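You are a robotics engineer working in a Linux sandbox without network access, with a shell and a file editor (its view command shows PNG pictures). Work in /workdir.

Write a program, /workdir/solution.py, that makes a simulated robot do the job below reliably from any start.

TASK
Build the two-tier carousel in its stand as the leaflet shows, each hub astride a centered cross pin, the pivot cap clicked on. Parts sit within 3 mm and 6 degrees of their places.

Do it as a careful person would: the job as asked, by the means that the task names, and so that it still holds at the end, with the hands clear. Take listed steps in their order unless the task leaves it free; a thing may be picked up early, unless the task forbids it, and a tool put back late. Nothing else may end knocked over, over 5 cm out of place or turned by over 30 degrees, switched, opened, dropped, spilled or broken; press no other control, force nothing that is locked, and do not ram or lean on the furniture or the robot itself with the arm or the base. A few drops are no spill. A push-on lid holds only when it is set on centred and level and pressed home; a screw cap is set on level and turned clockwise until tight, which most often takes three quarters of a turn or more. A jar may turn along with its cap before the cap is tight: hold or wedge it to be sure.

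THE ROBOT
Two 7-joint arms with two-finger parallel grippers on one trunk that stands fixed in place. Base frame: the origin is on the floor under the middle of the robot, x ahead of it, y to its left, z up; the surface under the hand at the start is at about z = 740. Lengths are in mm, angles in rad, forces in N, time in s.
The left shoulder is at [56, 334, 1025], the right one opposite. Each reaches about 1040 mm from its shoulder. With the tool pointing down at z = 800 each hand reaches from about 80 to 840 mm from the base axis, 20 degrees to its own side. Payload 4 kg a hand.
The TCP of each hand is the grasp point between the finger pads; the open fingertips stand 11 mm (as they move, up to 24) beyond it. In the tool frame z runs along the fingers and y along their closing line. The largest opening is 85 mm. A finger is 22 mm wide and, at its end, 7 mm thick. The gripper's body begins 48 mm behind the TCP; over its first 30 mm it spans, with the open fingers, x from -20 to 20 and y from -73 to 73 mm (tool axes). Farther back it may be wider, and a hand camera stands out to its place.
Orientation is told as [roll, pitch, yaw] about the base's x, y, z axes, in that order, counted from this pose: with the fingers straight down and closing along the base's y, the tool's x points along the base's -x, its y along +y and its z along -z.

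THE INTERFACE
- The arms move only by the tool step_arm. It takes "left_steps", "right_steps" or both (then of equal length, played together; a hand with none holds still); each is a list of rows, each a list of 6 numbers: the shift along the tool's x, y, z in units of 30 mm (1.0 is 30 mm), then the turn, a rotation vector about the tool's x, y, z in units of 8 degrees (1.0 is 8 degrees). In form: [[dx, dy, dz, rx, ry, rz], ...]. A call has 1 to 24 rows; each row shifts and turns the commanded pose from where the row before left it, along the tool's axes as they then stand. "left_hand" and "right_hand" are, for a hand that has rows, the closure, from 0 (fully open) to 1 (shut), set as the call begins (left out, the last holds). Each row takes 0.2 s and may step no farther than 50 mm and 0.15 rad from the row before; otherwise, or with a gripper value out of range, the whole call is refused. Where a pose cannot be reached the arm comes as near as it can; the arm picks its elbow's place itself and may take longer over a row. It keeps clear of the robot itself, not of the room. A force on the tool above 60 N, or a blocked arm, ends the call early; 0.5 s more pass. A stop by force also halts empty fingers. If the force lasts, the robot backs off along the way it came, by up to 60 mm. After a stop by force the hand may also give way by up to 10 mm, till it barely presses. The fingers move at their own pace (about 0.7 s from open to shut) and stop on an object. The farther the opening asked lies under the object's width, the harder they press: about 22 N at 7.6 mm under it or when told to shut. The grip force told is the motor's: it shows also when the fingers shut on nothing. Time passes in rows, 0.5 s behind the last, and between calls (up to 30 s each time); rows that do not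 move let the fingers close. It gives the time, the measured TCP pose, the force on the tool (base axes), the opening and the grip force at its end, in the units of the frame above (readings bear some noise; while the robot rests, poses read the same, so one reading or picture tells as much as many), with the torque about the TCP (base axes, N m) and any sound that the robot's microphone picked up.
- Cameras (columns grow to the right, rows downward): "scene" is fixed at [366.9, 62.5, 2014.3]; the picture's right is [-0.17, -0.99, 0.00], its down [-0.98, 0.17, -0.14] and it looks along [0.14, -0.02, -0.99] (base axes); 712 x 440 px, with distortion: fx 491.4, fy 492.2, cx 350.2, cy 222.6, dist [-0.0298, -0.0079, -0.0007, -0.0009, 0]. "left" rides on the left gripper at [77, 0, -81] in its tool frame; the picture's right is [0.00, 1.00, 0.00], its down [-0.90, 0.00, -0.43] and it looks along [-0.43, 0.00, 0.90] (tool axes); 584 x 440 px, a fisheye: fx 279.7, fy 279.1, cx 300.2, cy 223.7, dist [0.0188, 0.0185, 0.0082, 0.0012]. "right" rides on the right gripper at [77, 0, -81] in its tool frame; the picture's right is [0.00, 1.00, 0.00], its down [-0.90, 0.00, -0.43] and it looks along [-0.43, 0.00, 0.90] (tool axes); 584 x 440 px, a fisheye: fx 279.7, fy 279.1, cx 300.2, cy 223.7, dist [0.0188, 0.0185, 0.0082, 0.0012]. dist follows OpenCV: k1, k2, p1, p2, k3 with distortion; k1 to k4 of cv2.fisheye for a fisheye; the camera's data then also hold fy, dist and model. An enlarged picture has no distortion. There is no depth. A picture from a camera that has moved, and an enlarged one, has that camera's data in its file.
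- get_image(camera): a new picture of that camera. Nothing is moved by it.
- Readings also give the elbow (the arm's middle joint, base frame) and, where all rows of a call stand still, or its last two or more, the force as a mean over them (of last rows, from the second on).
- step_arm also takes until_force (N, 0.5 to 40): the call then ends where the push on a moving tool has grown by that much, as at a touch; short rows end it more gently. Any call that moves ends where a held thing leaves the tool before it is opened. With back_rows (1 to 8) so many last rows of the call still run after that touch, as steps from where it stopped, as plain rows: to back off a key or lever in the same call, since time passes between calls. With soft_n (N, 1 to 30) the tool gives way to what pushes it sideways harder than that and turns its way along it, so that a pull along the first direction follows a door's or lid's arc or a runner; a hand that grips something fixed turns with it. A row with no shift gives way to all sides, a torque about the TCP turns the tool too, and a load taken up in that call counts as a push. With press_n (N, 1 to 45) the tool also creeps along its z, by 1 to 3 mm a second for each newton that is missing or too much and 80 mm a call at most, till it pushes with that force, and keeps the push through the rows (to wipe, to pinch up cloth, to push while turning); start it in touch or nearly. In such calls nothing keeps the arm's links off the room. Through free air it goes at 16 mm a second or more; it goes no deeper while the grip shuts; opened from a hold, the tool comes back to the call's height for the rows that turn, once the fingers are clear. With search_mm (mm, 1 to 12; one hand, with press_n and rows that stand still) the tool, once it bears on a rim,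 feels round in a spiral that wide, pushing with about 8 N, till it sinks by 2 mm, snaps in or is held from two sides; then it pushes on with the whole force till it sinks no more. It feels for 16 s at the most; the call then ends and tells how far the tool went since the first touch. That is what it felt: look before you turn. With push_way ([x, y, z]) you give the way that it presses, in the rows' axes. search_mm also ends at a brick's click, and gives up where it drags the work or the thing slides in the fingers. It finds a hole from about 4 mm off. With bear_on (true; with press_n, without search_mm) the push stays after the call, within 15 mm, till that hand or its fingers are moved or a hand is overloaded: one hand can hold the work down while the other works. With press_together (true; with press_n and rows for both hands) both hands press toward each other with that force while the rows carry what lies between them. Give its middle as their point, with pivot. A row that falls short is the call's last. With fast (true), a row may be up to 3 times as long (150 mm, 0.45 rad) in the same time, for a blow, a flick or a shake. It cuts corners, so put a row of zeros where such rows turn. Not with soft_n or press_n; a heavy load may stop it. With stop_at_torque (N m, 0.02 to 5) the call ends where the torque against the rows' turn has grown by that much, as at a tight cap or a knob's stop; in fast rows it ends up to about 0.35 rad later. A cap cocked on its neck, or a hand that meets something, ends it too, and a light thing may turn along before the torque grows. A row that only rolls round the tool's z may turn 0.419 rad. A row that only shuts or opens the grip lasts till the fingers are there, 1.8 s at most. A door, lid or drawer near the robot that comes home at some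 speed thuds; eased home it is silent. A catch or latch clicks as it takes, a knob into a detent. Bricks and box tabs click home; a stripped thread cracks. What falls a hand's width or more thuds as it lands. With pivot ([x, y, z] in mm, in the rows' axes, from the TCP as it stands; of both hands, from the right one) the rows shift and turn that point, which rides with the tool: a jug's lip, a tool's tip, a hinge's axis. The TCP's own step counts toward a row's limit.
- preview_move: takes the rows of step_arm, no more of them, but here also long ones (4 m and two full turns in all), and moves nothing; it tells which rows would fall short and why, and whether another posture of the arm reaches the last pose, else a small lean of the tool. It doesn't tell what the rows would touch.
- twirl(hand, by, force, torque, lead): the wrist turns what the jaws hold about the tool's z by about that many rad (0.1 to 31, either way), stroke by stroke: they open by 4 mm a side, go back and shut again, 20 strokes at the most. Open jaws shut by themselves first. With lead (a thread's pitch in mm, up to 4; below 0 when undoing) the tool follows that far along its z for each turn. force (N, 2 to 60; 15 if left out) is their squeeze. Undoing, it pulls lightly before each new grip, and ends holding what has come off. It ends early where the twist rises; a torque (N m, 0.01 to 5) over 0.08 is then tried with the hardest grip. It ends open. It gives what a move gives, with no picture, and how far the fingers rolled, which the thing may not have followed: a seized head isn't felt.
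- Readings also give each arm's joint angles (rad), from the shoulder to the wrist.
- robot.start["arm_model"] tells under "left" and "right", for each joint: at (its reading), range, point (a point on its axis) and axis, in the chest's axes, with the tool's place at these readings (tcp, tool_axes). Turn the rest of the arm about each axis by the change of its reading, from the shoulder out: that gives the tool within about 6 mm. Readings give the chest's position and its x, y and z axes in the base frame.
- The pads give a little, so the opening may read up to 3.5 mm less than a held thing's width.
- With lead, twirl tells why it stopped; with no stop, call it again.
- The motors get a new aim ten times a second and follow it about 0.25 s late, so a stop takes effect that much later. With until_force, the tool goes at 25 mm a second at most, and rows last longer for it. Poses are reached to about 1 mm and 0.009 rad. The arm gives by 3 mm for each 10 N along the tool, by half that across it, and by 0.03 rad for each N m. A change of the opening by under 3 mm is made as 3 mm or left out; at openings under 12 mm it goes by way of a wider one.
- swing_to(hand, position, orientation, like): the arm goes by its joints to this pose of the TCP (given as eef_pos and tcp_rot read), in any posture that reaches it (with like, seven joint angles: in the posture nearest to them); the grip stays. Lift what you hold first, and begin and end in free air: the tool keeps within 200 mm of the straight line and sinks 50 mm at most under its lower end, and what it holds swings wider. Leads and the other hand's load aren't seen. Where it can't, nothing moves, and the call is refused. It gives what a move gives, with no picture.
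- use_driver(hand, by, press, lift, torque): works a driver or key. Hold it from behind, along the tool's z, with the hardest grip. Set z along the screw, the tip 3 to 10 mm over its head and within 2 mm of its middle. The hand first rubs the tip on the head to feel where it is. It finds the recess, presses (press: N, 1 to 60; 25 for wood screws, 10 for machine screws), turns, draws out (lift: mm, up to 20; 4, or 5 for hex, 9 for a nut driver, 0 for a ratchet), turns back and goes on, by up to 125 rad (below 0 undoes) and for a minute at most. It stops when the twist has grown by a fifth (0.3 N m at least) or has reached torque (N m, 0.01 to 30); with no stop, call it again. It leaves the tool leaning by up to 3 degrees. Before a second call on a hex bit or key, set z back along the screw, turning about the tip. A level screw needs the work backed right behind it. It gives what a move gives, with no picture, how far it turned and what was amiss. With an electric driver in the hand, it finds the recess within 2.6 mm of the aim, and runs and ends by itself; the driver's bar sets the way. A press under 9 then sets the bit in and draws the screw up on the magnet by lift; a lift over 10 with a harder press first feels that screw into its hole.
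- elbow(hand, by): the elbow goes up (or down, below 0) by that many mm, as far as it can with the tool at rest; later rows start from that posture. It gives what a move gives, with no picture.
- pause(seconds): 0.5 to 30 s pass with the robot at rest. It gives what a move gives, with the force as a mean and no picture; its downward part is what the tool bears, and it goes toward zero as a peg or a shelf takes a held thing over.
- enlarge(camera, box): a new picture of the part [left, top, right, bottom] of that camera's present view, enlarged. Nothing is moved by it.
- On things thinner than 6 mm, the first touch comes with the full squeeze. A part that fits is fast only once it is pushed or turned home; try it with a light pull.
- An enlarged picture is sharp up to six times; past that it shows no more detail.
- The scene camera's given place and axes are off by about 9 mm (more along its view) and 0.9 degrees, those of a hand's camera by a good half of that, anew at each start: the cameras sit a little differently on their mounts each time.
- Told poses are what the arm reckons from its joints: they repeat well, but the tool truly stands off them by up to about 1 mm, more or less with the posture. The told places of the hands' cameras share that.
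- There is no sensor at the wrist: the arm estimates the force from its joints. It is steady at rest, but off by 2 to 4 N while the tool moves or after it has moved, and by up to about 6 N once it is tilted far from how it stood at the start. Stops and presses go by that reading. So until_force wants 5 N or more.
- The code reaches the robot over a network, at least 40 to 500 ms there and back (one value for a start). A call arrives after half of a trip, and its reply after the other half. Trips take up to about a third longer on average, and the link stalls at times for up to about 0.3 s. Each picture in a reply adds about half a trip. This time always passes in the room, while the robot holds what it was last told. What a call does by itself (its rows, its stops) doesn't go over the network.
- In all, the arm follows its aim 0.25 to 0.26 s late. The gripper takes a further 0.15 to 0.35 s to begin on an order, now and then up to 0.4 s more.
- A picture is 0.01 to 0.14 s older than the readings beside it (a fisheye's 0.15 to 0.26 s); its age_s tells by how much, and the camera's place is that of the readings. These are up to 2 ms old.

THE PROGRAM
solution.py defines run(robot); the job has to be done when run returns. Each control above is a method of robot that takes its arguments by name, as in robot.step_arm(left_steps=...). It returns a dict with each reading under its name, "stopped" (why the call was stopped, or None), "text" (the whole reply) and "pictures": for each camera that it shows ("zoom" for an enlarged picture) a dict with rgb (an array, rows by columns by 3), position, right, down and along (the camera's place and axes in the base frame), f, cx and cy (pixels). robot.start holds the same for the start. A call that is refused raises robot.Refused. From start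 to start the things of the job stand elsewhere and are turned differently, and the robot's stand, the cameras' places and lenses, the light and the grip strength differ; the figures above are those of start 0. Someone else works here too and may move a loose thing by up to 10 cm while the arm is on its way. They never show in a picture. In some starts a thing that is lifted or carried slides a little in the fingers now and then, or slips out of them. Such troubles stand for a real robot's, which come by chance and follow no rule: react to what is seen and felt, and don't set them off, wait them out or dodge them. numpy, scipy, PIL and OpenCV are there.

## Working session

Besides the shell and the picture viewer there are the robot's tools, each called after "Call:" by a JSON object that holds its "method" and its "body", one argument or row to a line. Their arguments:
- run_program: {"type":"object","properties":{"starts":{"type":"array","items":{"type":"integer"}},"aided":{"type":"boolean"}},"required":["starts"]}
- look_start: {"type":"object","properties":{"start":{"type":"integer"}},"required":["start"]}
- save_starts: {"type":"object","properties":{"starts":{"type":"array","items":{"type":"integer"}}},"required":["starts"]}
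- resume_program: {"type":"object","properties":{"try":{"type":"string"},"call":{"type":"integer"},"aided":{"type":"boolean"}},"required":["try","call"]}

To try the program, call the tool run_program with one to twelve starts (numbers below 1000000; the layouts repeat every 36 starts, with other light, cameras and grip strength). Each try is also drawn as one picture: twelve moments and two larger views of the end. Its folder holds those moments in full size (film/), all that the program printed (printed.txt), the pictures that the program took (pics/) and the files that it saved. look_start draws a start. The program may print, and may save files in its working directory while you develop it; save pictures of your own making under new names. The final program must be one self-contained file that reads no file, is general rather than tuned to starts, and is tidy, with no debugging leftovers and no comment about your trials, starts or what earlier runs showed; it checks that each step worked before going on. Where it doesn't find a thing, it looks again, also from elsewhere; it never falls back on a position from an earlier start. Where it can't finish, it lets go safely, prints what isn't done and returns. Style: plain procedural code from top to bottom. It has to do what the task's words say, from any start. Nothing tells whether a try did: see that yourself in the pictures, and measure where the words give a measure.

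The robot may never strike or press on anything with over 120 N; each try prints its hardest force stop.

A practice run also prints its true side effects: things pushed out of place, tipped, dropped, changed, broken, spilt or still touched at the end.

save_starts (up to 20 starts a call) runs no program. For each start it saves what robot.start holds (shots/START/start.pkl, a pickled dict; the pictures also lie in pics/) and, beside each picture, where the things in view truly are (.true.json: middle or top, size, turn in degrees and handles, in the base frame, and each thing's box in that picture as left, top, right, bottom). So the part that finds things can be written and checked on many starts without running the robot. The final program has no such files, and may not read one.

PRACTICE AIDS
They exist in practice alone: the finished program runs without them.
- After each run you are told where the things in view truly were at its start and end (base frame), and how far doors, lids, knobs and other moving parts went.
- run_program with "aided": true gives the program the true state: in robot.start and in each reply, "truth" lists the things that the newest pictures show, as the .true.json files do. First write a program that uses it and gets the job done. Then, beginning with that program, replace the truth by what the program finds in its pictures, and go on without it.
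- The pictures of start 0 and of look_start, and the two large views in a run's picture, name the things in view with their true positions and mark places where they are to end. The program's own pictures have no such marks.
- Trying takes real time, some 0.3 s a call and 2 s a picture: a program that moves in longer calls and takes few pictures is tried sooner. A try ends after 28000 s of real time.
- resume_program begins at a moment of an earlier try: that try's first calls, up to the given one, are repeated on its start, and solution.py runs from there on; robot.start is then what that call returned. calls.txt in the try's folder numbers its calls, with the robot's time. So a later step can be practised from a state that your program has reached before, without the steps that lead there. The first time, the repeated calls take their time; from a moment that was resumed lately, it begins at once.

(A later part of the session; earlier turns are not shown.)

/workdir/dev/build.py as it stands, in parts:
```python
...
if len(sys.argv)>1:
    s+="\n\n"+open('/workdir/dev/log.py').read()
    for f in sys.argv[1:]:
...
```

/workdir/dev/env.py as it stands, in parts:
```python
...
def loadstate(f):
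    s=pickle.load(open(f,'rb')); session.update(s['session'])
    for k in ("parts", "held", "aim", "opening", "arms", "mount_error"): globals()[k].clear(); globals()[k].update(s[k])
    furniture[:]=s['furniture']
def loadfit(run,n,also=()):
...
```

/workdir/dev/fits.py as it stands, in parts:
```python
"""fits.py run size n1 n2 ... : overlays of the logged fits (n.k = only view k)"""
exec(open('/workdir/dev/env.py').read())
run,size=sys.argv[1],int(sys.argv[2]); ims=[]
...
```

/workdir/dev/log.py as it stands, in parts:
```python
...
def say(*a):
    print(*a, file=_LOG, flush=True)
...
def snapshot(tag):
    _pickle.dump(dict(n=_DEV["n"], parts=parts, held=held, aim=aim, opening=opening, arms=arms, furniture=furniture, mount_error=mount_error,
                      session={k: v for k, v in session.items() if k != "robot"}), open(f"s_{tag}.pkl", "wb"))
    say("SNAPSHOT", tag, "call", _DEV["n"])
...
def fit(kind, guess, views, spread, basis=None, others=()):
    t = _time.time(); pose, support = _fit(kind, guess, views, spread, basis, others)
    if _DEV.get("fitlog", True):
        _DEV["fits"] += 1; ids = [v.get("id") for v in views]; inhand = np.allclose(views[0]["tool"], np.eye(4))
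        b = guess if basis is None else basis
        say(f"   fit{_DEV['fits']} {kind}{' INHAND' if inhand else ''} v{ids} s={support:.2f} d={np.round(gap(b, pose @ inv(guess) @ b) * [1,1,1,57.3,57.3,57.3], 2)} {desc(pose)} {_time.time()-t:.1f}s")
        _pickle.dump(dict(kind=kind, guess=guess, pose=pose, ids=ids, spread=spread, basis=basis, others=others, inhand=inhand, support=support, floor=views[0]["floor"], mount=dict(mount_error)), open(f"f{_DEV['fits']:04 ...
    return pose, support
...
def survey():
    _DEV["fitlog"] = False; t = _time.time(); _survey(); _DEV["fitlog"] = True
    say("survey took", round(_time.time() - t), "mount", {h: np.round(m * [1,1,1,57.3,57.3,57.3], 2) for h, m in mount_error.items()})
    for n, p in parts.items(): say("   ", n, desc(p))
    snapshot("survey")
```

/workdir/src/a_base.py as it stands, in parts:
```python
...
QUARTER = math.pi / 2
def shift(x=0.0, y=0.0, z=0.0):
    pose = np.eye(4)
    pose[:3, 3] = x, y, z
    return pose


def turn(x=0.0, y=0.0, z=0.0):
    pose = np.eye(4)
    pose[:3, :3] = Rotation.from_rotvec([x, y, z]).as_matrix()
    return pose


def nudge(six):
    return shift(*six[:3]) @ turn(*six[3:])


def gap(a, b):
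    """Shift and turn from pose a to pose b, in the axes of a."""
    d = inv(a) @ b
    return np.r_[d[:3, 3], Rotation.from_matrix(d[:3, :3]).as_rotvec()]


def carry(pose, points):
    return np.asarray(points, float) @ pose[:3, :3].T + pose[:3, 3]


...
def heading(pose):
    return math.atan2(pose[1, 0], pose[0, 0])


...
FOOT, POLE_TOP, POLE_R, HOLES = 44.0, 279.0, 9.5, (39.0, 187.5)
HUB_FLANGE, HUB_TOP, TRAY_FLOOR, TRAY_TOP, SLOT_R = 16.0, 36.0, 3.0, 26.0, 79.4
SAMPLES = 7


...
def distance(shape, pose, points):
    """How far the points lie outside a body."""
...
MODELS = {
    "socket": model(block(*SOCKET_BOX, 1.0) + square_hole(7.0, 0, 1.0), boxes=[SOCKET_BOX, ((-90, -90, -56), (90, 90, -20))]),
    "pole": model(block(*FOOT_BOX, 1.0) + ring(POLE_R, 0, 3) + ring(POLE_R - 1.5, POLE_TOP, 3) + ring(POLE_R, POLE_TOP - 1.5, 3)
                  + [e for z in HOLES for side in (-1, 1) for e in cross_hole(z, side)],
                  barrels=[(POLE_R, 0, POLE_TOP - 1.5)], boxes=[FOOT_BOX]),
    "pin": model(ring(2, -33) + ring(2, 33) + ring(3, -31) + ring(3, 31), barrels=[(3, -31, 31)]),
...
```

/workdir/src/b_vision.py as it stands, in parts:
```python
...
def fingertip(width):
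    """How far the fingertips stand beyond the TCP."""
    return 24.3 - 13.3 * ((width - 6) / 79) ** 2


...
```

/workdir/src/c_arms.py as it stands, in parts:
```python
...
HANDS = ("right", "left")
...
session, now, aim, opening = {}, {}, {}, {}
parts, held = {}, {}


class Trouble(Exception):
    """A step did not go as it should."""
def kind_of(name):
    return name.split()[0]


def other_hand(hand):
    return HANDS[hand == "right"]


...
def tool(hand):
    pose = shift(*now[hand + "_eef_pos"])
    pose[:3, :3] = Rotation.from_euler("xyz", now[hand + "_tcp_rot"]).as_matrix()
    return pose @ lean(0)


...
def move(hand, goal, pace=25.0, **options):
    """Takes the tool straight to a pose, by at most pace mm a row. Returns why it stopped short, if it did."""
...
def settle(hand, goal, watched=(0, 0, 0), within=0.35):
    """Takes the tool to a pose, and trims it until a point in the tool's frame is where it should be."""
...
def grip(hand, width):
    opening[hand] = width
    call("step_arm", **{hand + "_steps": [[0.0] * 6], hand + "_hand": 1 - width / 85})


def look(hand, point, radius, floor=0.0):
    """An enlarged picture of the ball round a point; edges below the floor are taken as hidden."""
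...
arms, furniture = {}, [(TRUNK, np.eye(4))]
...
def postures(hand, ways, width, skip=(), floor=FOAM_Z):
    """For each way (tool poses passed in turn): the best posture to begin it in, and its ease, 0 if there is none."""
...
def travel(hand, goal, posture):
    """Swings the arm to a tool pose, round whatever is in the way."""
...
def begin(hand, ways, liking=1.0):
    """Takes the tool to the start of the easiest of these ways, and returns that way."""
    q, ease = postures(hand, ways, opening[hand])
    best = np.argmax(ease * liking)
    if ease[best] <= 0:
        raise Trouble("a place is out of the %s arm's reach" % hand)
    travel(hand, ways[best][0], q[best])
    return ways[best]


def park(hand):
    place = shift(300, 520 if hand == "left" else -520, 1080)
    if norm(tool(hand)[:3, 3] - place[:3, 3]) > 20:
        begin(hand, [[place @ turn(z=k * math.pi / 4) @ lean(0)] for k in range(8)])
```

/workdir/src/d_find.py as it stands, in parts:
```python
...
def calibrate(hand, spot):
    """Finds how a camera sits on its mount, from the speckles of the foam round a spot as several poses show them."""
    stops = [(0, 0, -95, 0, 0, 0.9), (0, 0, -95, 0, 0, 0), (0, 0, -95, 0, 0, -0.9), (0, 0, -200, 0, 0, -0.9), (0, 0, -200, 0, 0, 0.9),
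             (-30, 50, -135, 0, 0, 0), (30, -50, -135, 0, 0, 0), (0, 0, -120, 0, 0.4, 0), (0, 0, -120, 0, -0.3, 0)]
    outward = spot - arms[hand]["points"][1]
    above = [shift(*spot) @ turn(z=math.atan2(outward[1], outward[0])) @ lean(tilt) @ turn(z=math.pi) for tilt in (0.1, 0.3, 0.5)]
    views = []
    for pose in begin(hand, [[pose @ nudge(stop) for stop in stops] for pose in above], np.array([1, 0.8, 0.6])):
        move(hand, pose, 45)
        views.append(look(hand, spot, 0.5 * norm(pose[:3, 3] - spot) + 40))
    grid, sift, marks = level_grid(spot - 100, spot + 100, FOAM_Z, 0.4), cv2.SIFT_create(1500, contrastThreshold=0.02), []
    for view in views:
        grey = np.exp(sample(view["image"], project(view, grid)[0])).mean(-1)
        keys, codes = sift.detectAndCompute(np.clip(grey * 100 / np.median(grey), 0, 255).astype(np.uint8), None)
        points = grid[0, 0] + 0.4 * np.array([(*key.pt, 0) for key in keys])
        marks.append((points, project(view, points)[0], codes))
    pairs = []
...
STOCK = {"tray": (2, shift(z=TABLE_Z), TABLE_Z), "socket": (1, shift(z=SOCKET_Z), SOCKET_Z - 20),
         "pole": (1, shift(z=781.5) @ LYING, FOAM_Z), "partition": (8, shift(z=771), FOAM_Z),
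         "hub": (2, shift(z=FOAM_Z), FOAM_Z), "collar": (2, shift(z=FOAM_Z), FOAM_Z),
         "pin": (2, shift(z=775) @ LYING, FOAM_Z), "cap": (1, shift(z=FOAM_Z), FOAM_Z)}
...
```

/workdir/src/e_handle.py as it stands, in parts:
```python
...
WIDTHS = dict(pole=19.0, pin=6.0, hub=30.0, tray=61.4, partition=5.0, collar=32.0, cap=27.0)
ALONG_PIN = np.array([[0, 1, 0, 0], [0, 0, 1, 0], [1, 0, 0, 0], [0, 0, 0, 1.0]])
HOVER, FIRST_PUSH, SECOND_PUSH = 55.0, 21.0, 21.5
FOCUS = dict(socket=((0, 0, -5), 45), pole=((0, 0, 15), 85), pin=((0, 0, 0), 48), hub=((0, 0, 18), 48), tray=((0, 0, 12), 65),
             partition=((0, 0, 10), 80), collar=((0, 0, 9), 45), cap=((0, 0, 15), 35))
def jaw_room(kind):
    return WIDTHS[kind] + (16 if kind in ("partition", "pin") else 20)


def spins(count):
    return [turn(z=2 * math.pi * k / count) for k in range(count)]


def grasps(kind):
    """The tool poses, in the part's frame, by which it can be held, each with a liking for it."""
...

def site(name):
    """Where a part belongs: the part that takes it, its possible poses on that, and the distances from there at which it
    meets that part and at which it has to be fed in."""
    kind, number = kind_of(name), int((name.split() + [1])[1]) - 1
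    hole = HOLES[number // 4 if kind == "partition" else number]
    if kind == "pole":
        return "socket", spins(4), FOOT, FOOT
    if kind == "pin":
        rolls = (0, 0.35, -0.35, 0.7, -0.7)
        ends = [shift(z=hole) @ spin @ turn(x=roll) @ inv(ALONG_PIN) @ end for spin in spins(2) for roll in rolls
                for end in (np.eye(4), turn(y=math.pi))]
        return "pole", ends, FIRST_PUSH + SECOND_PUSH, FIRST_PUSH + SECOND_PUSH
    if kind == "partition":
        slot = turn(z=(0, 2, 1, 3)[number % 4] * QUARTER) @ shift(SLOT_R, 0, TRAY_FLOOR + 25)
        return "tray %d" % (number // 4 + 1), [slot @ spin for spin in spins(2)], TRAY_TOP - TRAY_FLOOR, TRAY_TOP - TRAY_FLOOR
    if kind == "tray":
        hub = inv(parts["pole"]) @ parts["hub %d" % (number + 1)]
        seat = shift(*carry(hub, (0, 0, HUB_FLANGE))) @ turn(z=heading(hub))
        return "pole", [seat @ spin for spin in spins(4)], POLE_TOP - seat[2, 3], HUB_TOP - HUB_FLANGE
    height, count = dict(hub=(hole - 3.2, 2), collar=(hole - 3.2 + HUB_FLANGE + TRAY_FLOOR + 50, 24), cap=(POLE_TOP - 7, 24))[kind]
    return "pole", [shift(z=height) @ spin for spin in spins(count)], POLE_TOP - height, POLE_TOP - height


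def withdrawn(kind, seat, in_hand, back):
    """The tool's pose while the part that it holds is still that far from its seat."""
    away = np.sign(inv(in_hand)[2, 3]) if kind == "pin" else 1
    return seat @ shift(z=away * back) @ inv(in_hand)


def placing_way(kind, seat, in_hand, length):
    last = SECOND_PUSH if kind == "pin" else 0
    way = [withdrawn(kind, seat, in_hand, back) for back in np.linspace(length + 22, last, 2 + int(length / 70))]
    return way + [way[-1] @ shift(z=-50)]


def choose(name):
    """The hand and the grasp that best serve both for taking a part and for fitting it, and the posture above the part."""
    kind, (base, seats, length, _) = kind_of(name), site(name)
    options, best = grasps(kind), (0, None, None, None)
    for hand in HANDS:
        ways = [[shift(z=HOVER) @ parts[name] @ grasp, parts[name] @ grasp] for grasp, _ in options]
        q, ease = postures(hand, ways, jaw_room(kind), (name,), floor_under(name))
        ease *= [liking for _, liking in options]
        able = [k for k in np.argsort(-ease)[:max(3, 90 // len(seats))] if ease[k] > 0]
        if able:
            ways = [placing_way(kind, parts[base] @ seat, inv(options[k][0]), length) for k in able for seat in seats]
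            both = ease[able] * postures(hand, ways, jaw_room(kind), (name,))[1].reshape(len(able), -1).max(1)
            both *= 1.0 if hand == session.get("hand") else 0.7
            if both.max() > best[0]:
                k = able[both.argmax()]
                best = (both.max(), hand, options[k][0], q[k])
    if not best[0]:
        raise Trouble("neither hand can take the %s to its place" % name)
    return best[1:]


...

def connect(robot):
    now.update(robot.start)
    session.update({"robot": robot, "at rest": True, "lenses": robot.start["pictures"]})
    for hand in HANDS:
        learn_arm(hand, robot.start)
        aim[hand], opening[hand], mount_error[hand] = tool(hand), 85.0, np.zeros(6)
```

```bash
cd /workdir
python3 - <<'EOF'
p='src/e_handle.py'; s=open(p).read()
head=s[:s.index("def site(name):")]
new='''def site(name):
    """Where a part belongs: the part that takes it, its possible poses on that, and its gates, which are the distances from
    there at which it has to enter something."""
    kind, number = kind_of(name), int((name.split() + [1])[1]) - 1
    hole = HOLES[number // 4 if kind == "partition" else number]
    if kind == "pole":
        return "socket", spins(4), [FOOT]
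    if kind == "pin":
        rolls = (0, 0.35, -0.35, 0.7, -0.7)
        return "pole", [shift(z=hole) @ spin @ turn(x=roll) @ inv(ALONG_PIN) @ end for spin in spins(2) for roll in rolls
                        for end in (np.eye(4), turn(y=math.pi))], [PIN_HALF + POLE_R]
    if kind == "partition":
        slot = turn(z=(0, 2, 1, 3)[number % 4] * QUARTER) @ shift(SLOT_R, 0, TRAY_FLOOR + 25)
        return "tray %d" % (number // 4 + 1), [slot @ spin for spin in spins(2)], [TRAY_TOP - TRAY_FLOOR]
    if kind == "tray":
        hub = inv(parts["pole"]) @ parts["hub %d" % (number + 1)]
        seat = shift(*carry(hub, (0, 0, HUB_FLANGE))) @ turn(z=heading(hub))
        return "pole", [seat @ spin for spin in spins(4)], [POLE_TOP - seat[2, 3], HUB_TOP - HUB_FLANGE]
    height, count = dict(hub=(hole - 3, 2), collar=(hole - 3 + HUB_FLANGE + TRAY_FLOOR + 50, 24), cap=(POLE_TOP - CAP_BORE, 24))[kind]
    return "pole", [shift(z=height) @ spin for spin in spins(count)], [POLE_TOP - height] + [6.0] * (kind == "hub")


def outward(kind, seat, in_hand):
    """The direction in which a held part comes away from its seat."""
    return seat[:3, 2] * (np.sign(inv(in_hand)[2, 3]) if kind == "pin" else 1)


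def withdrawn(kind, seat, in_hand, back):
    """The tool's pose while the part that it holds is still that far from its seat."""
    return shift(*back * outward(kind, seat, in_hand)) @ seat @ inv(in_hand)


def placing_way(kind, seat, in_hand, gates):
    way = [withdrawn(kind, seat, in_hand, back) for back in np.linspace(gates[0] + 22, LET_GO[kind], 2 + int(gates[0] / 70))]
    return way + [way[-1] @ shift(z=-50)]


def choose(name):
    """The hand and the grasp that best serve both for taking a part and for fitting it, and the posture above the part."""
    kind, (base, seats, gates) = kind_of(name), site(name)
    options, best = grasps(kind), (0, None, None, None)
    for hand in HANDS:
        ways = [[shift(z=HOVER) @ parts[name] @ grasp, parts[name] @ grasp] for grasp, _ in options]
        q, ease = postures(hand, ways, jaw_room(kind), (name,), floor_under(name))
        ease *= [liking for _, liking in options]
        able = [k for k in np.argsort(-ease)[:max(3, 90 // len(seats))] if ease[k] > 0]
        if able:
            ways = [placing_way(kind, parts[base] @ seat, inv(options[k][0]), gates) for k in able for seat in seats]
            both = ease[able] * postures(hand, ways, jaw_room(kind), (name,))[1].reshape(len(able), -1).max(1)
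            both *= 1.0 if (hand == "left") == (parts[name][1, 3] > 0) else 0.6
            if both.max() > best[0]:
                k = able[both.argmax()]
                best = (both.max(), hand, options[k][0], q[k])
    if not best[0]:
        raise Trouble("neither hand can take the %s to its place" % name)
    return best[1:]


def floor_under(name):
    return STOCK[kind_of(name)][2]


def measure(name, views, spread, basis=None):
    """Refits a part to the views, and tells whether it was seen there. What sits on the part moves with it."""
    others = [(kind_of(other), pose) for other, pose in parts.items()
              if other != name and distance(MODELS[kind_of(other)], pose, carry(views[0]["tool"], (40, 0, -20))) < 150]
    pose, support = fit(kind_of(name), parts[name], views, spread, basis, others)
    if support > SEEN:
        change = pose @ inv(parts[name])
        for moved in [name] + riders(name):
            parts[moved] = change @ parts[moved]
    return support > SEEN


def riders(name):
    return [rider for other, base in fitted.items() if base == name for rider in [other] + riders(other)]


def measure_load(hand, views):
    """Refits the held part in the hand, and tells whether it was seen there."""
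    name, in_hand = held[hand]
    others = [(kind_of(other), inv(views[-1]["tool"]) @ parts[other]) for other in ("pole", "socket") if other in parts and len(views) == 1]
    views = [dict(view, tool=np.eye(4), floor=-1000, load=[]) for view in views]
    pad = shift(z=fingertip(WIDTHS[kind_of(name)]) - 10)
    pose, support = fit(kind_of(name), in_hand, views, [2, 0.4, 2, 0.008, 0.03, 0.008], pad, others)
    if support > SEEN:
        held[hand] = (name, pose)
    return support > SEEN


def stereo(hand, point, radius, floor=0.0, orbit=False):
    """Two pictures of a point, from left and right of where the tool is; in an orbit the tool turns round the point."""
    middle, views = aim[hand], []
    for side in (1, -1):
        move(hand, shift(*point) @ turn(z=0.17 * side) @ shift(*-point) @ middle if orbit else middle @ shift(y=30 * side))
        views.append(look(hand, point, radius, floor))
    return views


def focus(name):
    point, radius = FOCUS[kind_of(name)]
    return carry(parts[name], point), radius


def take(hand, name, grasp):
    """Shuts the fingers, which are round the part."""
    width = WIDTHS[kind_of(name)]
    offset = gap(tool(hand), parts[name] @ grasp)
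    grip(hand, max(0.0, width - 10))
    if not -4.5 < now[hand + "_width"] - width < 1.5:
        raise Trouble("the fingers missed the %s" % name)
    opening[hand] = width
    held[hand] = (name, shift(offset[0], 0, offset[2]) @ inv(grasp))
    del parts[name]


def release(hand):
    name, in_hand = held.pop(hand)
    parts[name] = tool(hand) @ in_hand
    grip(hand, jaw_room(kind_of(name)))


def fetch(name):
    """Picks a part up, and returns the hand that holds it."""
    kind = kind_of(name)
    hand, grasp, posture = choose(name)
    park(other_hand(hand))
    if abs(opening[hand] - jaw_room(kind)) > 1:
        grip(hand, jaw_room(kind))
    travel(hand, shift(z=HOVER) @ parts[name] @ grasp, posture)
    upright = shift(*focus(name)[0])
    tilt = 0.04 if kind in ("partition", "pole") else 0.004
    if not measure(name, stereo(hand, *focus(name), floor_under(name)), [3, 3, 1, tilt, tilt, 0.04], upright):
        raise Trouble("the %s is not where it was" % name)
    move(hand, shift(z=HOVER - 10) @ parts[name] @ grasp)
    if move(hand, shift(z=3) @ parts[name] @ grasp, 5, until_force=8):
        raise Trouble("the fingers met something at the %s" % name)
    settle(hand, parts[name] @ grasp, within=0.8)
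    if not measure(name, [look(hand, *focus(name), floor_under(name))], [0.7, 0.7, 0.5, 0.004, 0.004, 0.005], upright):
        raise Trouble("the %s is not between the fingers" % name)
    take(hand, name, grasp)
    if move(hand, shift(z=25) @ aim[hand], 4, until_force=15) or move(hand, shift(z=HOVER) @ aim[hand], 15):
        raise Trouble("the %s did not come up freely" % name)
    return hand


PLAY = dict(socket=[2, 2, 1, 0.003, 0.003, 0.03], pole=[1, 1, 0.5, 0.008, 0.008, 0.015], tray=[2, 2, 1.5, 0.02, 0.02, 0.03])
TRIES = [(0, 0, 0), (0, 0, 0), (0.8, 0, 0.02), (-0.8, 0, -0.02), (0, 0.8, 0.02), (0, -0.8, -0.02)]


def target(hand, back):
    """The tool's pose while its load is still that far from the seat that was chosen for it."""
    name, in_hand = held[hand]
    base, seats, _ = site(name)
    return withdrawn(kind_of(name), parts[base] @ seats[session["seat"]], in_hand, back)


def still_out(hand):
    """How far the held part is from its seat."""
    name, in_hand = held[hand]
    seat = target(hand, 0) @ in_hand
    ends = [(-55, 0, 0), (55, 0, 0)] if kind_of(name) == "partition" else [(0, 0, 0)]
    return max((carry(tool(hand) @ in_hand, ends) - carry(seat, ends)) @ outward(kind_of(name), seat, in_hand))


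def sight(hand, twice=False, threaded=False):
    """Looks at the held part and at what takes it, and refits both."""
    name, in_hand = held[hand]
    kind, base = kind_of(name), site(name)[0]
    height, radius = dict(pole=(0, 75), pin=(0, 55), partition=(-10, 120), tray=(25, 65)).get(kind, (0, 55))
    point = carry(tool(hand) @ in_hand, (0, 0, height))
    views = stereo(hand, point, radius, orbit=threaded) if twice else [look(hand, point, radius)]
    if not measure_load(hand, views):
        raise Trouble("the %s is not seen in the hand" % name)
    if kind == "tray" and not threaded:
        return
    loads = [dict(view, load=[(kind, view["tool"] @ held[hand][1])]) for view in views]
    if not measure(base, loads, np.multiply(PLAY[kind_of(base)], 1 if twice else 0.5)) and twice:
        raise Trouble("the %s is not where it was" % base)


def enter(hand, gate):
    """Feeds the held part through a gate; where it catches, it backs off, looks again and tries a little aside."""
    name = held[hand][0]
    tip = carry(held[hand][1], (0, 0, -FOOT if name == "pole" else 0))
    for x, y, spin in TRIES:
        def aside(back):
            return target(hand, back) @ held[hand][1] @ nudge((x, y, 0, 0, 0, spin)) @ inv(held[hand][1])
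        settle(hand, aside(gate + 2.5), tip)
        move(hand, aside(max(gate - 5.5, 0)), 1.2, until_force=7)
        sight(hand)
        if still_out(hand) < gate - 3.5:
            return
        move(hand, shift(*target(hand, 8)[:3, 3] - target(hand, 0)[:3, 3]) @ aim[hand], 4)
        sight(hand)
    raise Trouble("the %s does not go in" % name)


def mount(hand):
    """Takes the held part to its place, lines it up by sight, feeds it in and lets it go."""
    name, in_hand = held[hand]
    kind, (base, seats, gates) = kind_of(name), site(name)
    session["seat"] = begin(hand, [placing_way(kind, parts[base] @ seat, in_hand, gates) for seat in seats])
    sight(hand, twice=True)
    move(hand, target(hand, gates[0] + 12))
    for gate in gates:
        if gate < gates[0]:
            if move(hand, target(hand, gate + 9), 5, until_force=10):
                raise Trouble("the %s sticks on the pole" % name)
            sight(hand, twice=kind == "tray", threaded=True)
            move(hand, target(hand, gate + 8))
        enter(hand, gate)
    if still_out(hand) > LET_GO[kind] + 10:
        move(hand, target(hand, LET_GO[kind] + 6), 5, until_force=10)
    move(hand, target(hand, LET_GO[kind]), 1.5, until_force=7)
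    sight(hand)
    if still_out(hand) > LET_GO[kind] + 2.5:
        raise Trouble("the %s does not go home" % name)
    if kind == "pin":
        centre_pin(hand)
    release(hand)
    fitted[name] = base
    move(hand, aim[hand] @ shift(z=-50))
    views = stereo(hand, *focus(name))
    measure(base, views, PLAY[kind_of(base)])
    measure(name, views, [1.5, 1.5, 2, 0.02, 0.02, 0.03])
    return gap(parts[base] @ site(name)[1][session["seat"]], parts[name])


def centre_pin(hand):
    """Takes a half-way pin anew by its end, and pushes it on till it is centred."""
    name, in_hand = held[hand]
    home = target(hand, 0)
    grasp = inv(home @ in_hand) @ target(hand, LET_GO["pin"])
    release(hand)
    measure(name, [look(hand, *focus(name))], [0.7, 0.7, 1, 0.02, 0.02, 0.001])
    settle(hand, shift(*parts[name][:3, 3] - (home @ in_hand)[:3, 3]) @ home @ in_hand @ grasp, within=0.6)
    take(hand, name, inv(parts[name]) @ aim[hand])
    for _ in range(3):
        move(hand, shift(*target(hand, 0)[:3, 3] - target(hand, still_out(hand))[:3, 3]) @ aim[hand], 2, until_force=8)
        sight(hand)
        if abs(still_out(hand)) < 0.8:
            return
    raise Trouble("the %s cannot be centred" % name)


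'''
head=head.replace("HOVER, FIRST_PUSH, SECOND_PUSH = 55.0, 21.0, 21.5","HOVER, SEEN = 55.0, 0.3\nLET_GO = dict(pole=0.0, pin=21.5, hub=0.0, tray=0.0, partition=1.0, collar=0.5, cap=0.0)")
s=head+new+s[s.index("def connect(robot):"):]
open(p,'w').write(s)
p='src/a_base.py'; s=open(p).read()
s=s.replace("SAMPLES = 7\n","PIN_HALF, CAP_BORE, CAP_TOP = 33.0, 7.0, 30.0\nSAMPLES = 7\n"); open(p,'w').write(s)
p='src/c_arms.py'; s=open(p).read()
s=s.replace("parts, held = {}, {}\n","parts, held, fitted = {}, {}, {}\n")
s=s.replace('''"""Takes the tool to the start of the easiest of these ways, and returns that way."""''','''"""Takes the tool to the start of the easiest of these ways, and returns that way's number."""''').replace("    return ways[best]\n","    return best\n")
open(p,'w').write(s)
p='src/d_find.py'; s=open(p).read()
s=s.replace('''    views = []
    for pose in begin(hand, [[pose @ nudge(stop) for stop in stops] for pose in above], np.array([1, 0.8, 0.6])):
''','''    ways, views = [[pose @ nudge(stop) for stop in stops] for pose in above], []
    for pose in ways[begin(hand, ways, np.array([1, 0.8, 0.6]))]:
''')
open(p,'w').write(s)
p='dev/log.py'; s=open(p).read()
s=s.replace("parts=parts, held=held,","parts=parts, held=held, fitted=fitted,").replace('''for k in ("parts", "held", "aim",''','''fitted.update(s.get("fitted", {}))
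    for k in ("parts", "held", "aim",''')
open(p,'w').write(s)
p='dev/env.py'; s=open(p).read()
s=s.replace("    furniture[:]=s['furniture']","    furniture[:]=s['furniture']; fitted.clear(); fitted.update(s.get('fitted',{}))")
open(p,'w').write(s)
EOF
cat > dev/r_b.py <<'EOF'
ORDER = ["pole", "pin 1", "hub 1", "tray 1", "partition 1", "partition 2", "partition 3", "partition 4", "collar 1",
         "pin 2", "hub 2", "tray 2", "partition 5", "partition 6", "partition 7", "partition 8", "collar 2", "cap"]
def run(robot):
    connect(robot)
    survey()
    for name in ORDER:
        tag = name.replace(" ", "")
        try:
            say("=====", name)
            h = fetch(name); snapshot(tag + "_held")
            say("RESULT", name, mount(h) * [1, 1, 1, 57.3, 57.3, 57.3]); snapshot(tag)
        except Trouble as e:
            say("TROUBLE", e); snapshot("trouble"); print(name, e)
            return
EOF
python3 dev/build.py dev/r_b.py
```

```text
(no output)
```

Call:
{"method": "run_program", "body": {
  "starts": [0,8,11,2]
}}

```text
start 0: the program ran to its end; ended at 148 s after 85 calls; force stops 0; side effects: none; picture: runs/012_start0/film.png
truly, at the start (base frame, mm): carousel stand middle [530.0, 46.0, 768.0], turned 164.0 degrees; carousel pole middle [823.0, -237.0, 781.0], turned 3.0 degrees; cross pin middle [723.0, -421.0, 775.0], turned -87.0 degrees; tray hub middle [731.0, -125.0, 778.0], turned -87.0 degrees; carousel tray middle [481.0, 442.0, 753.0], turned -121.0 degrees; tray partition middle [765.0, 486.0, 771.0], turned 0.0 degrees; tray partition middle [765.0, 450.0, 771.0], turned 0.0 degrees; tray partition middle [765.0, 414.0, 771.0], turned 0.0 degrees; tray partition middle [765.0, 378.0, 771.0], turned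 0.0 degrees; retaining collar middle [740.0, -271.0, 769.0], turned -87.0 degrees; cross pin middle [763.0, -418.0, 775.0], turned -87.0 degrees; tray hub middle [736.0, -197.0, 778.0], turned -87.0 degrees; carousel tray middle [481.0, -360.0, 753.0], turned 20.0 degrees; tray partition middle [765.0, 342.0, 771.0], turned 0.0 degrees; tray partition middle [765.0, 306.0, 771.0], turned 0.0 degrees; tray partition middle [765.0, 270.0, 771.0], turned 0.0 degrees
truly, at the end (base frame, mm): carousel stand middle [530.0, 46.0, 768.0], turned 164.0 degrees; carousel pole middle [823.0, -237.0, 781.0], turned 3.0 degrees; cross pin middle [723.0, -421.0, 775.0], turned -87.0 degrees; tray hub middle [731.0, -125.0, 778.0], turned -87.0 degrees; carousel tray middle [481.0, 442.0, 753.0], turned -121.0 degrees; tray partition middle [765.0, 486.0, 771.0], turned 0.0 degrees; tray partition middle [765.0, 450.0, 771.0], turned 0.0 degrees; tray partition middle [765.0, 414.0, 771.0], turned 0.0 degrees; tray partition middle [765.0, 378.0, 771.0], turned 0.0 degrees; retaining collar middle [740.0, -271.0, 769.0], turned -87.0 degrees; cross pin middle [763.0, -418.0, 775.0], turned -87.0 degrees; tray hub middle [736.0, -197.0, 778.0], turned -87.0 degrees; carousel tray middle [481.0, -360.0, 753.0], turned 20.0 degrees; tray partition middle [765.0, 342.0, 771.0], turned 0.0 degrees; tray partition middle [765.0, 306.0, 771.0], turned 0.0 degrees; tray partition middle [765.0, 270.0, 771.0], turned 0.0 degrees
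pole neither hand can take the pole to its place

start 8: the program ran to its end; ended at 547 s after 395 calls; force stops 0; side effects: car tray1 is still touched; picture: runs/012_start8/film.png
truly, at the start (base frame, mm): carousel stand middle [333.0, -160.0, 768.0], turned 5.0 degrees; carousel pole middle [657.0, -441.0, 781.0], turned -2.0 degrees; cross pin middle [541.0, -615.0, 775.0], turned -92.0 degrees; tray hub middle [576.0, -321.0, 778.0], turned -92.0 degrees; carousel tray middle [342.0, 200.0, 753.0], turned -170.0 degrees; tray partition middle [621.0, 286.0, 771.0], turned -2.0 degrees; tray partition middle [620.0, 250.0, 771.0], turned -2.0 degrees; tray partition middle [619.0, 214.0, 771.0], turned -2.0 degrees; tray partition middle [617.0, 178.0, 771.0], turned -2.0 degrees; retaining collar middle [571.0, -468.0, 769.0], turned -92.0 degrees; cross pin middle [581.0, -616.0, 775.0], turned -92.0 degrees; tray hub middle [573.0, -394.0, 778.0], turned -92.0 degrees; carousel tray middle [354.0, -420.0, 753.0], turned 87.0 degrees; tray partition middle [616.0, 142.0, 771.0], turned -2.0 degrees; tray partition middle [615.0, 106.0, 771.0], turned -2.0 degrees; tray partition middle [614.0, 70.0, 771.0], turned -2.0 degrees
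truly, at the end (base frame, mm): carousel stand middle [333.0, -160.0, 768.0], turned 5.0 degrees; carousel pole middle [334.0, -160.0, 913.0], turned 5.0 degrees; tray hub middle [334.0, -160.0, 850.0], turned -85.0 degrees; carousel tray middle [336.0, -161.0, 888.0], turned 4.0 degrees; tray partition middle [621.0, 286.0, 771.0], turned -2.0 degrees; tray partition middle [620.0, 250.0, 771.0], turned -2.0 degrees; tray partition middle [619.0, 214.0, 771.0], turned -2.0 degrees; tray partition middle [617.0, 178.0, 771.0], turned -2.0 degrees; retaining collar middle [571.0, -468.0, 769.0], turned -92.0 degrees; cross pin middle [581.0, -616.0, 775.0], turned -92.0 degrees; tray hub middle [573.0, -394.0, 778.0], turned -92.0 degrees; carousel tray middle [354.0, -420.0, 753.0], turned 87.0 degrees; tray partition middle [616.0, 142.0, 771.0], turned -2.0 degrees; tray partition middle [615.0, 106.0, 771.0], turned -2.0 degrees; tray partition middle [614.0, 70.0, 771.0], turned -2.0 degrees; tray partition middle [613.0, 34.0, 771.0], turned -2.0 degrees
tray 1 the tray 1 does not go in

start 11: the program crashed; ended at 334 s after 213 calls; force stops 0; side effects: car hub1 is still touched; picture: runs/012_start11/film.png
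truly, at the start (base frame, mm): carousel stand middle [477.0, -11.0, 768.0], turned -19.0 degrees; carousel pole middle [788.0, -320.0, 781.0], turned -2.0 degrees; cross pin middle [673.0, -494.0, 775.0], turned -92.0 degrees; tray hub middle [706.0, -200.0, 778.0], turned -92.0 degrees; carousel tray middle [415.0, 324.0, 753.0], turned -160.0 degrees; tray partition middle [747.0, 383.0, 771.0], turned -7.0 degrees; tray partition middle [742.0, 348.0, 771.0], turned -7.0 degrees; tray partition middle [737.0, 312.0, 771.0], turned -7.0 degrees; tray partition middle [733.0, 276.0, 771.0], turned -7.0 degrees; retaining collar middle [702.0, -347.0, 769.0], turned -92.0 degrees; cross pin middle [713.0, -495.0, 775.0], turned -92.0 degrees; tray hub middle [704.0, -273.0, 778.0], turned -92.0 degrees; carousel tray middle [444.0, -404.0, 753.0], turned -159.0 degrees; tray partition middle [728.0, 240.0, 771.0], turned -7.0 degrees; tray partition middle [724.0, 205.0, 771.0], turned -7.0 degrees; tray partition middle [719.0, 169.0, 771.0], turned -7.0 degrees
truly, at the end (base frame, mm): carousel stand middle [479.0, -6.0, 768.0], turned -19.0 degrees; carousel pole middle [479.0, -6.0, 913.0], turned 71.0 degrees; cross pin middle [477.0, -12.0, 835.0], turned 71.0 degrees; tray hub middle [706.0, -201.0, 858.0], turned -91.0 degrees; carousel tray middle [415.0, 324.0, 753.0], turned -160.0 degrees; tray partition middle [747.0, 383.0, 771.0], turned -7.0 degrees; tray partition middle [742.0, 348.0, 771.0], turned -7.0 degrees; tray partition middle [737.0, 312.0, 771.0], turned -7.0 degrees; tray partition middle [733.0, 276.0, 771.0], turned -7.0 degrees; retaining collar middle [702.0, -347.0, 769.0], turned -92.0 degrees; cross pin middle [713.0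, -495.0, 775.0], turned -92.0 degrees; tray hub middle [704.0, -273.0, 778.0], turned -92.0 degrees; carousel tray middle [444.0, -404.0, 753.0], turned -159.0 degrees; tray partition middle [728.0, 240.0, 771.0], turned -7.0 degrees; tray partition middle [724.0, 205.0, 771.0], turned -7.0 degrees; tray partition middle [719.0, 169.0, 771.0], turned -7.0 degrees
Traceback (most recent call last):
  File "solution.py", line 1103, in run
    say("RESULT", name, mount(h) * [1, 1, 1, 57.3, 57.3, 57.3]); snapshot(tag)
                        ~~~~~^^^
  File "solution.py", line 991, in mount
    session["seat"] = begin(hand, [placing_way(kind, parts[base] @ seat, in_hand, gates) for seat in seats])
                      ~~~~~^^^^^^^^^^^^^^^^^^^^^^^^^^^^^^^^^^^^^^^^^^^^^^^^^^^^^^^^^^^^^^^^^^^^^^^^^^^^^^^^^
  File "solution.py", line 565, in begin
    travel(hand, ways[best][0], q[best])
    ~~~~~~^^^^^^^^^^^^^^^^^^^^^^^^^^^^^^
  File "solution.py", line 553, in travel
    stopped = call("swing_to", hand=hand, position=pose[:3, 3].tolist(), orientation=angles.tolist(), like=q.tolist())
  File "solution.py", line 1053, in call
    r = _call(control, **a); _DEV["n"] += 1
  File "solution.py", line 341, in call
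    now.update(getattr(session["robot"], control)(**arguments))
               ~~~~~~~~~~~~~~~~~~~~~~~~~~~~~~~~~~^^^^^^^^^^^^^
Refused: it found no way there; nothing moved

start 2: the program ran to its end; ended at 259 s after 188 calls; force stops 0; side effects: car pole is still touched; picture: runs/012_start2/film.png
truly, at the start (base frame, mm): carousel stand middle [364.0, -95.0, 768.0], turned -41.0 degrees; carousel pole middle [671.0, -375.0, 781.0], turned -5.0 degrees; cross pin middle [545.0, -542.0, 775.0], turned -95.0 degrees; tray hub middle [597.0, -250.0, 778.0], turned -95.0 degrees; carousel tray middle [335.0, 274.0, 753.0], turned 125.0 degrees; tray partition middle [615.0, 336.0, 771.0], turned 0.0 degrees; tray partition middle [615.0, 300.0, 771.0], turned 0.0 degrees; tray partition middle [615.0, 264.0, 771.0], turned 0.0 degrees; tray partition middle [615.0, 228.0, 771.0], turned 0.0 degrees; retaining collar middle [584.0, -397.0, 769.0], turned -95.0 degrees; cross pin middle [585.0, -546.0, 775.0], turned -95.0 degrees; tray hub middle [590.0, -323.0, 778.0], turned -95.0 degrees; carousel tray middle [340.0, -408.0, 753.0], turned -91.0 degrees; tray partition middle [615.0, 192.0, 771.0], turned 0.0 degrees; tray partition middle [615.0, 156.0, 771.0], turned 0.0 degrees; tray partition middle [615.0, 120.0, 771.0], turned 0.0 degrees
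truly, at the end (base frame, mm): carousel stand middle [364.0, -95.0, 768.0], turned -41.0 degrees; carousel pole middle [365.0, -96.0, 964.0], turned 52.0 degrees; cross pin middle [545.0, -542.0, 775.0], turned -95.0 degrees; tray hub middle [597.0, -250.0, 778.0], turned -95.0 degrees; carousel tray middle [335.0, 274.0, 753.0], turned 125.0 degrees; tray partition middle [615.0, 336.0, 771.0], turned 0.0 degrees; tray partition middle [615.0, 300.0, 771.0], turned 0.0 degrees; tray partition middle [615.0, 264.0, 771.0], turned 0.0 degrees; tray partition middle [615.0, 228.0, 771.0], turned 0.0 degrees; retaining collar middle [584.0, -397.0, 769.0], turned -95.0 degrees; cross pin middle [585.0, -546.0, 775.0], turned -95.0 degrees; tray hub middle [590.0, -323.0, 778.0], turned -95.0 degrees; carousel tray middle [340.0, -408.0, 753.0], turned -91.0 degrees; tray partition middle [615.0, 192.0, 771.0], turned 0.0 degrees; tray partition middle [615.0, 156.0, 771.0], turned 0.0 degrees; tray partition middle [615.0, 120.0, 771.0], turned 0.0 degrees
pole the pole does not go in
```

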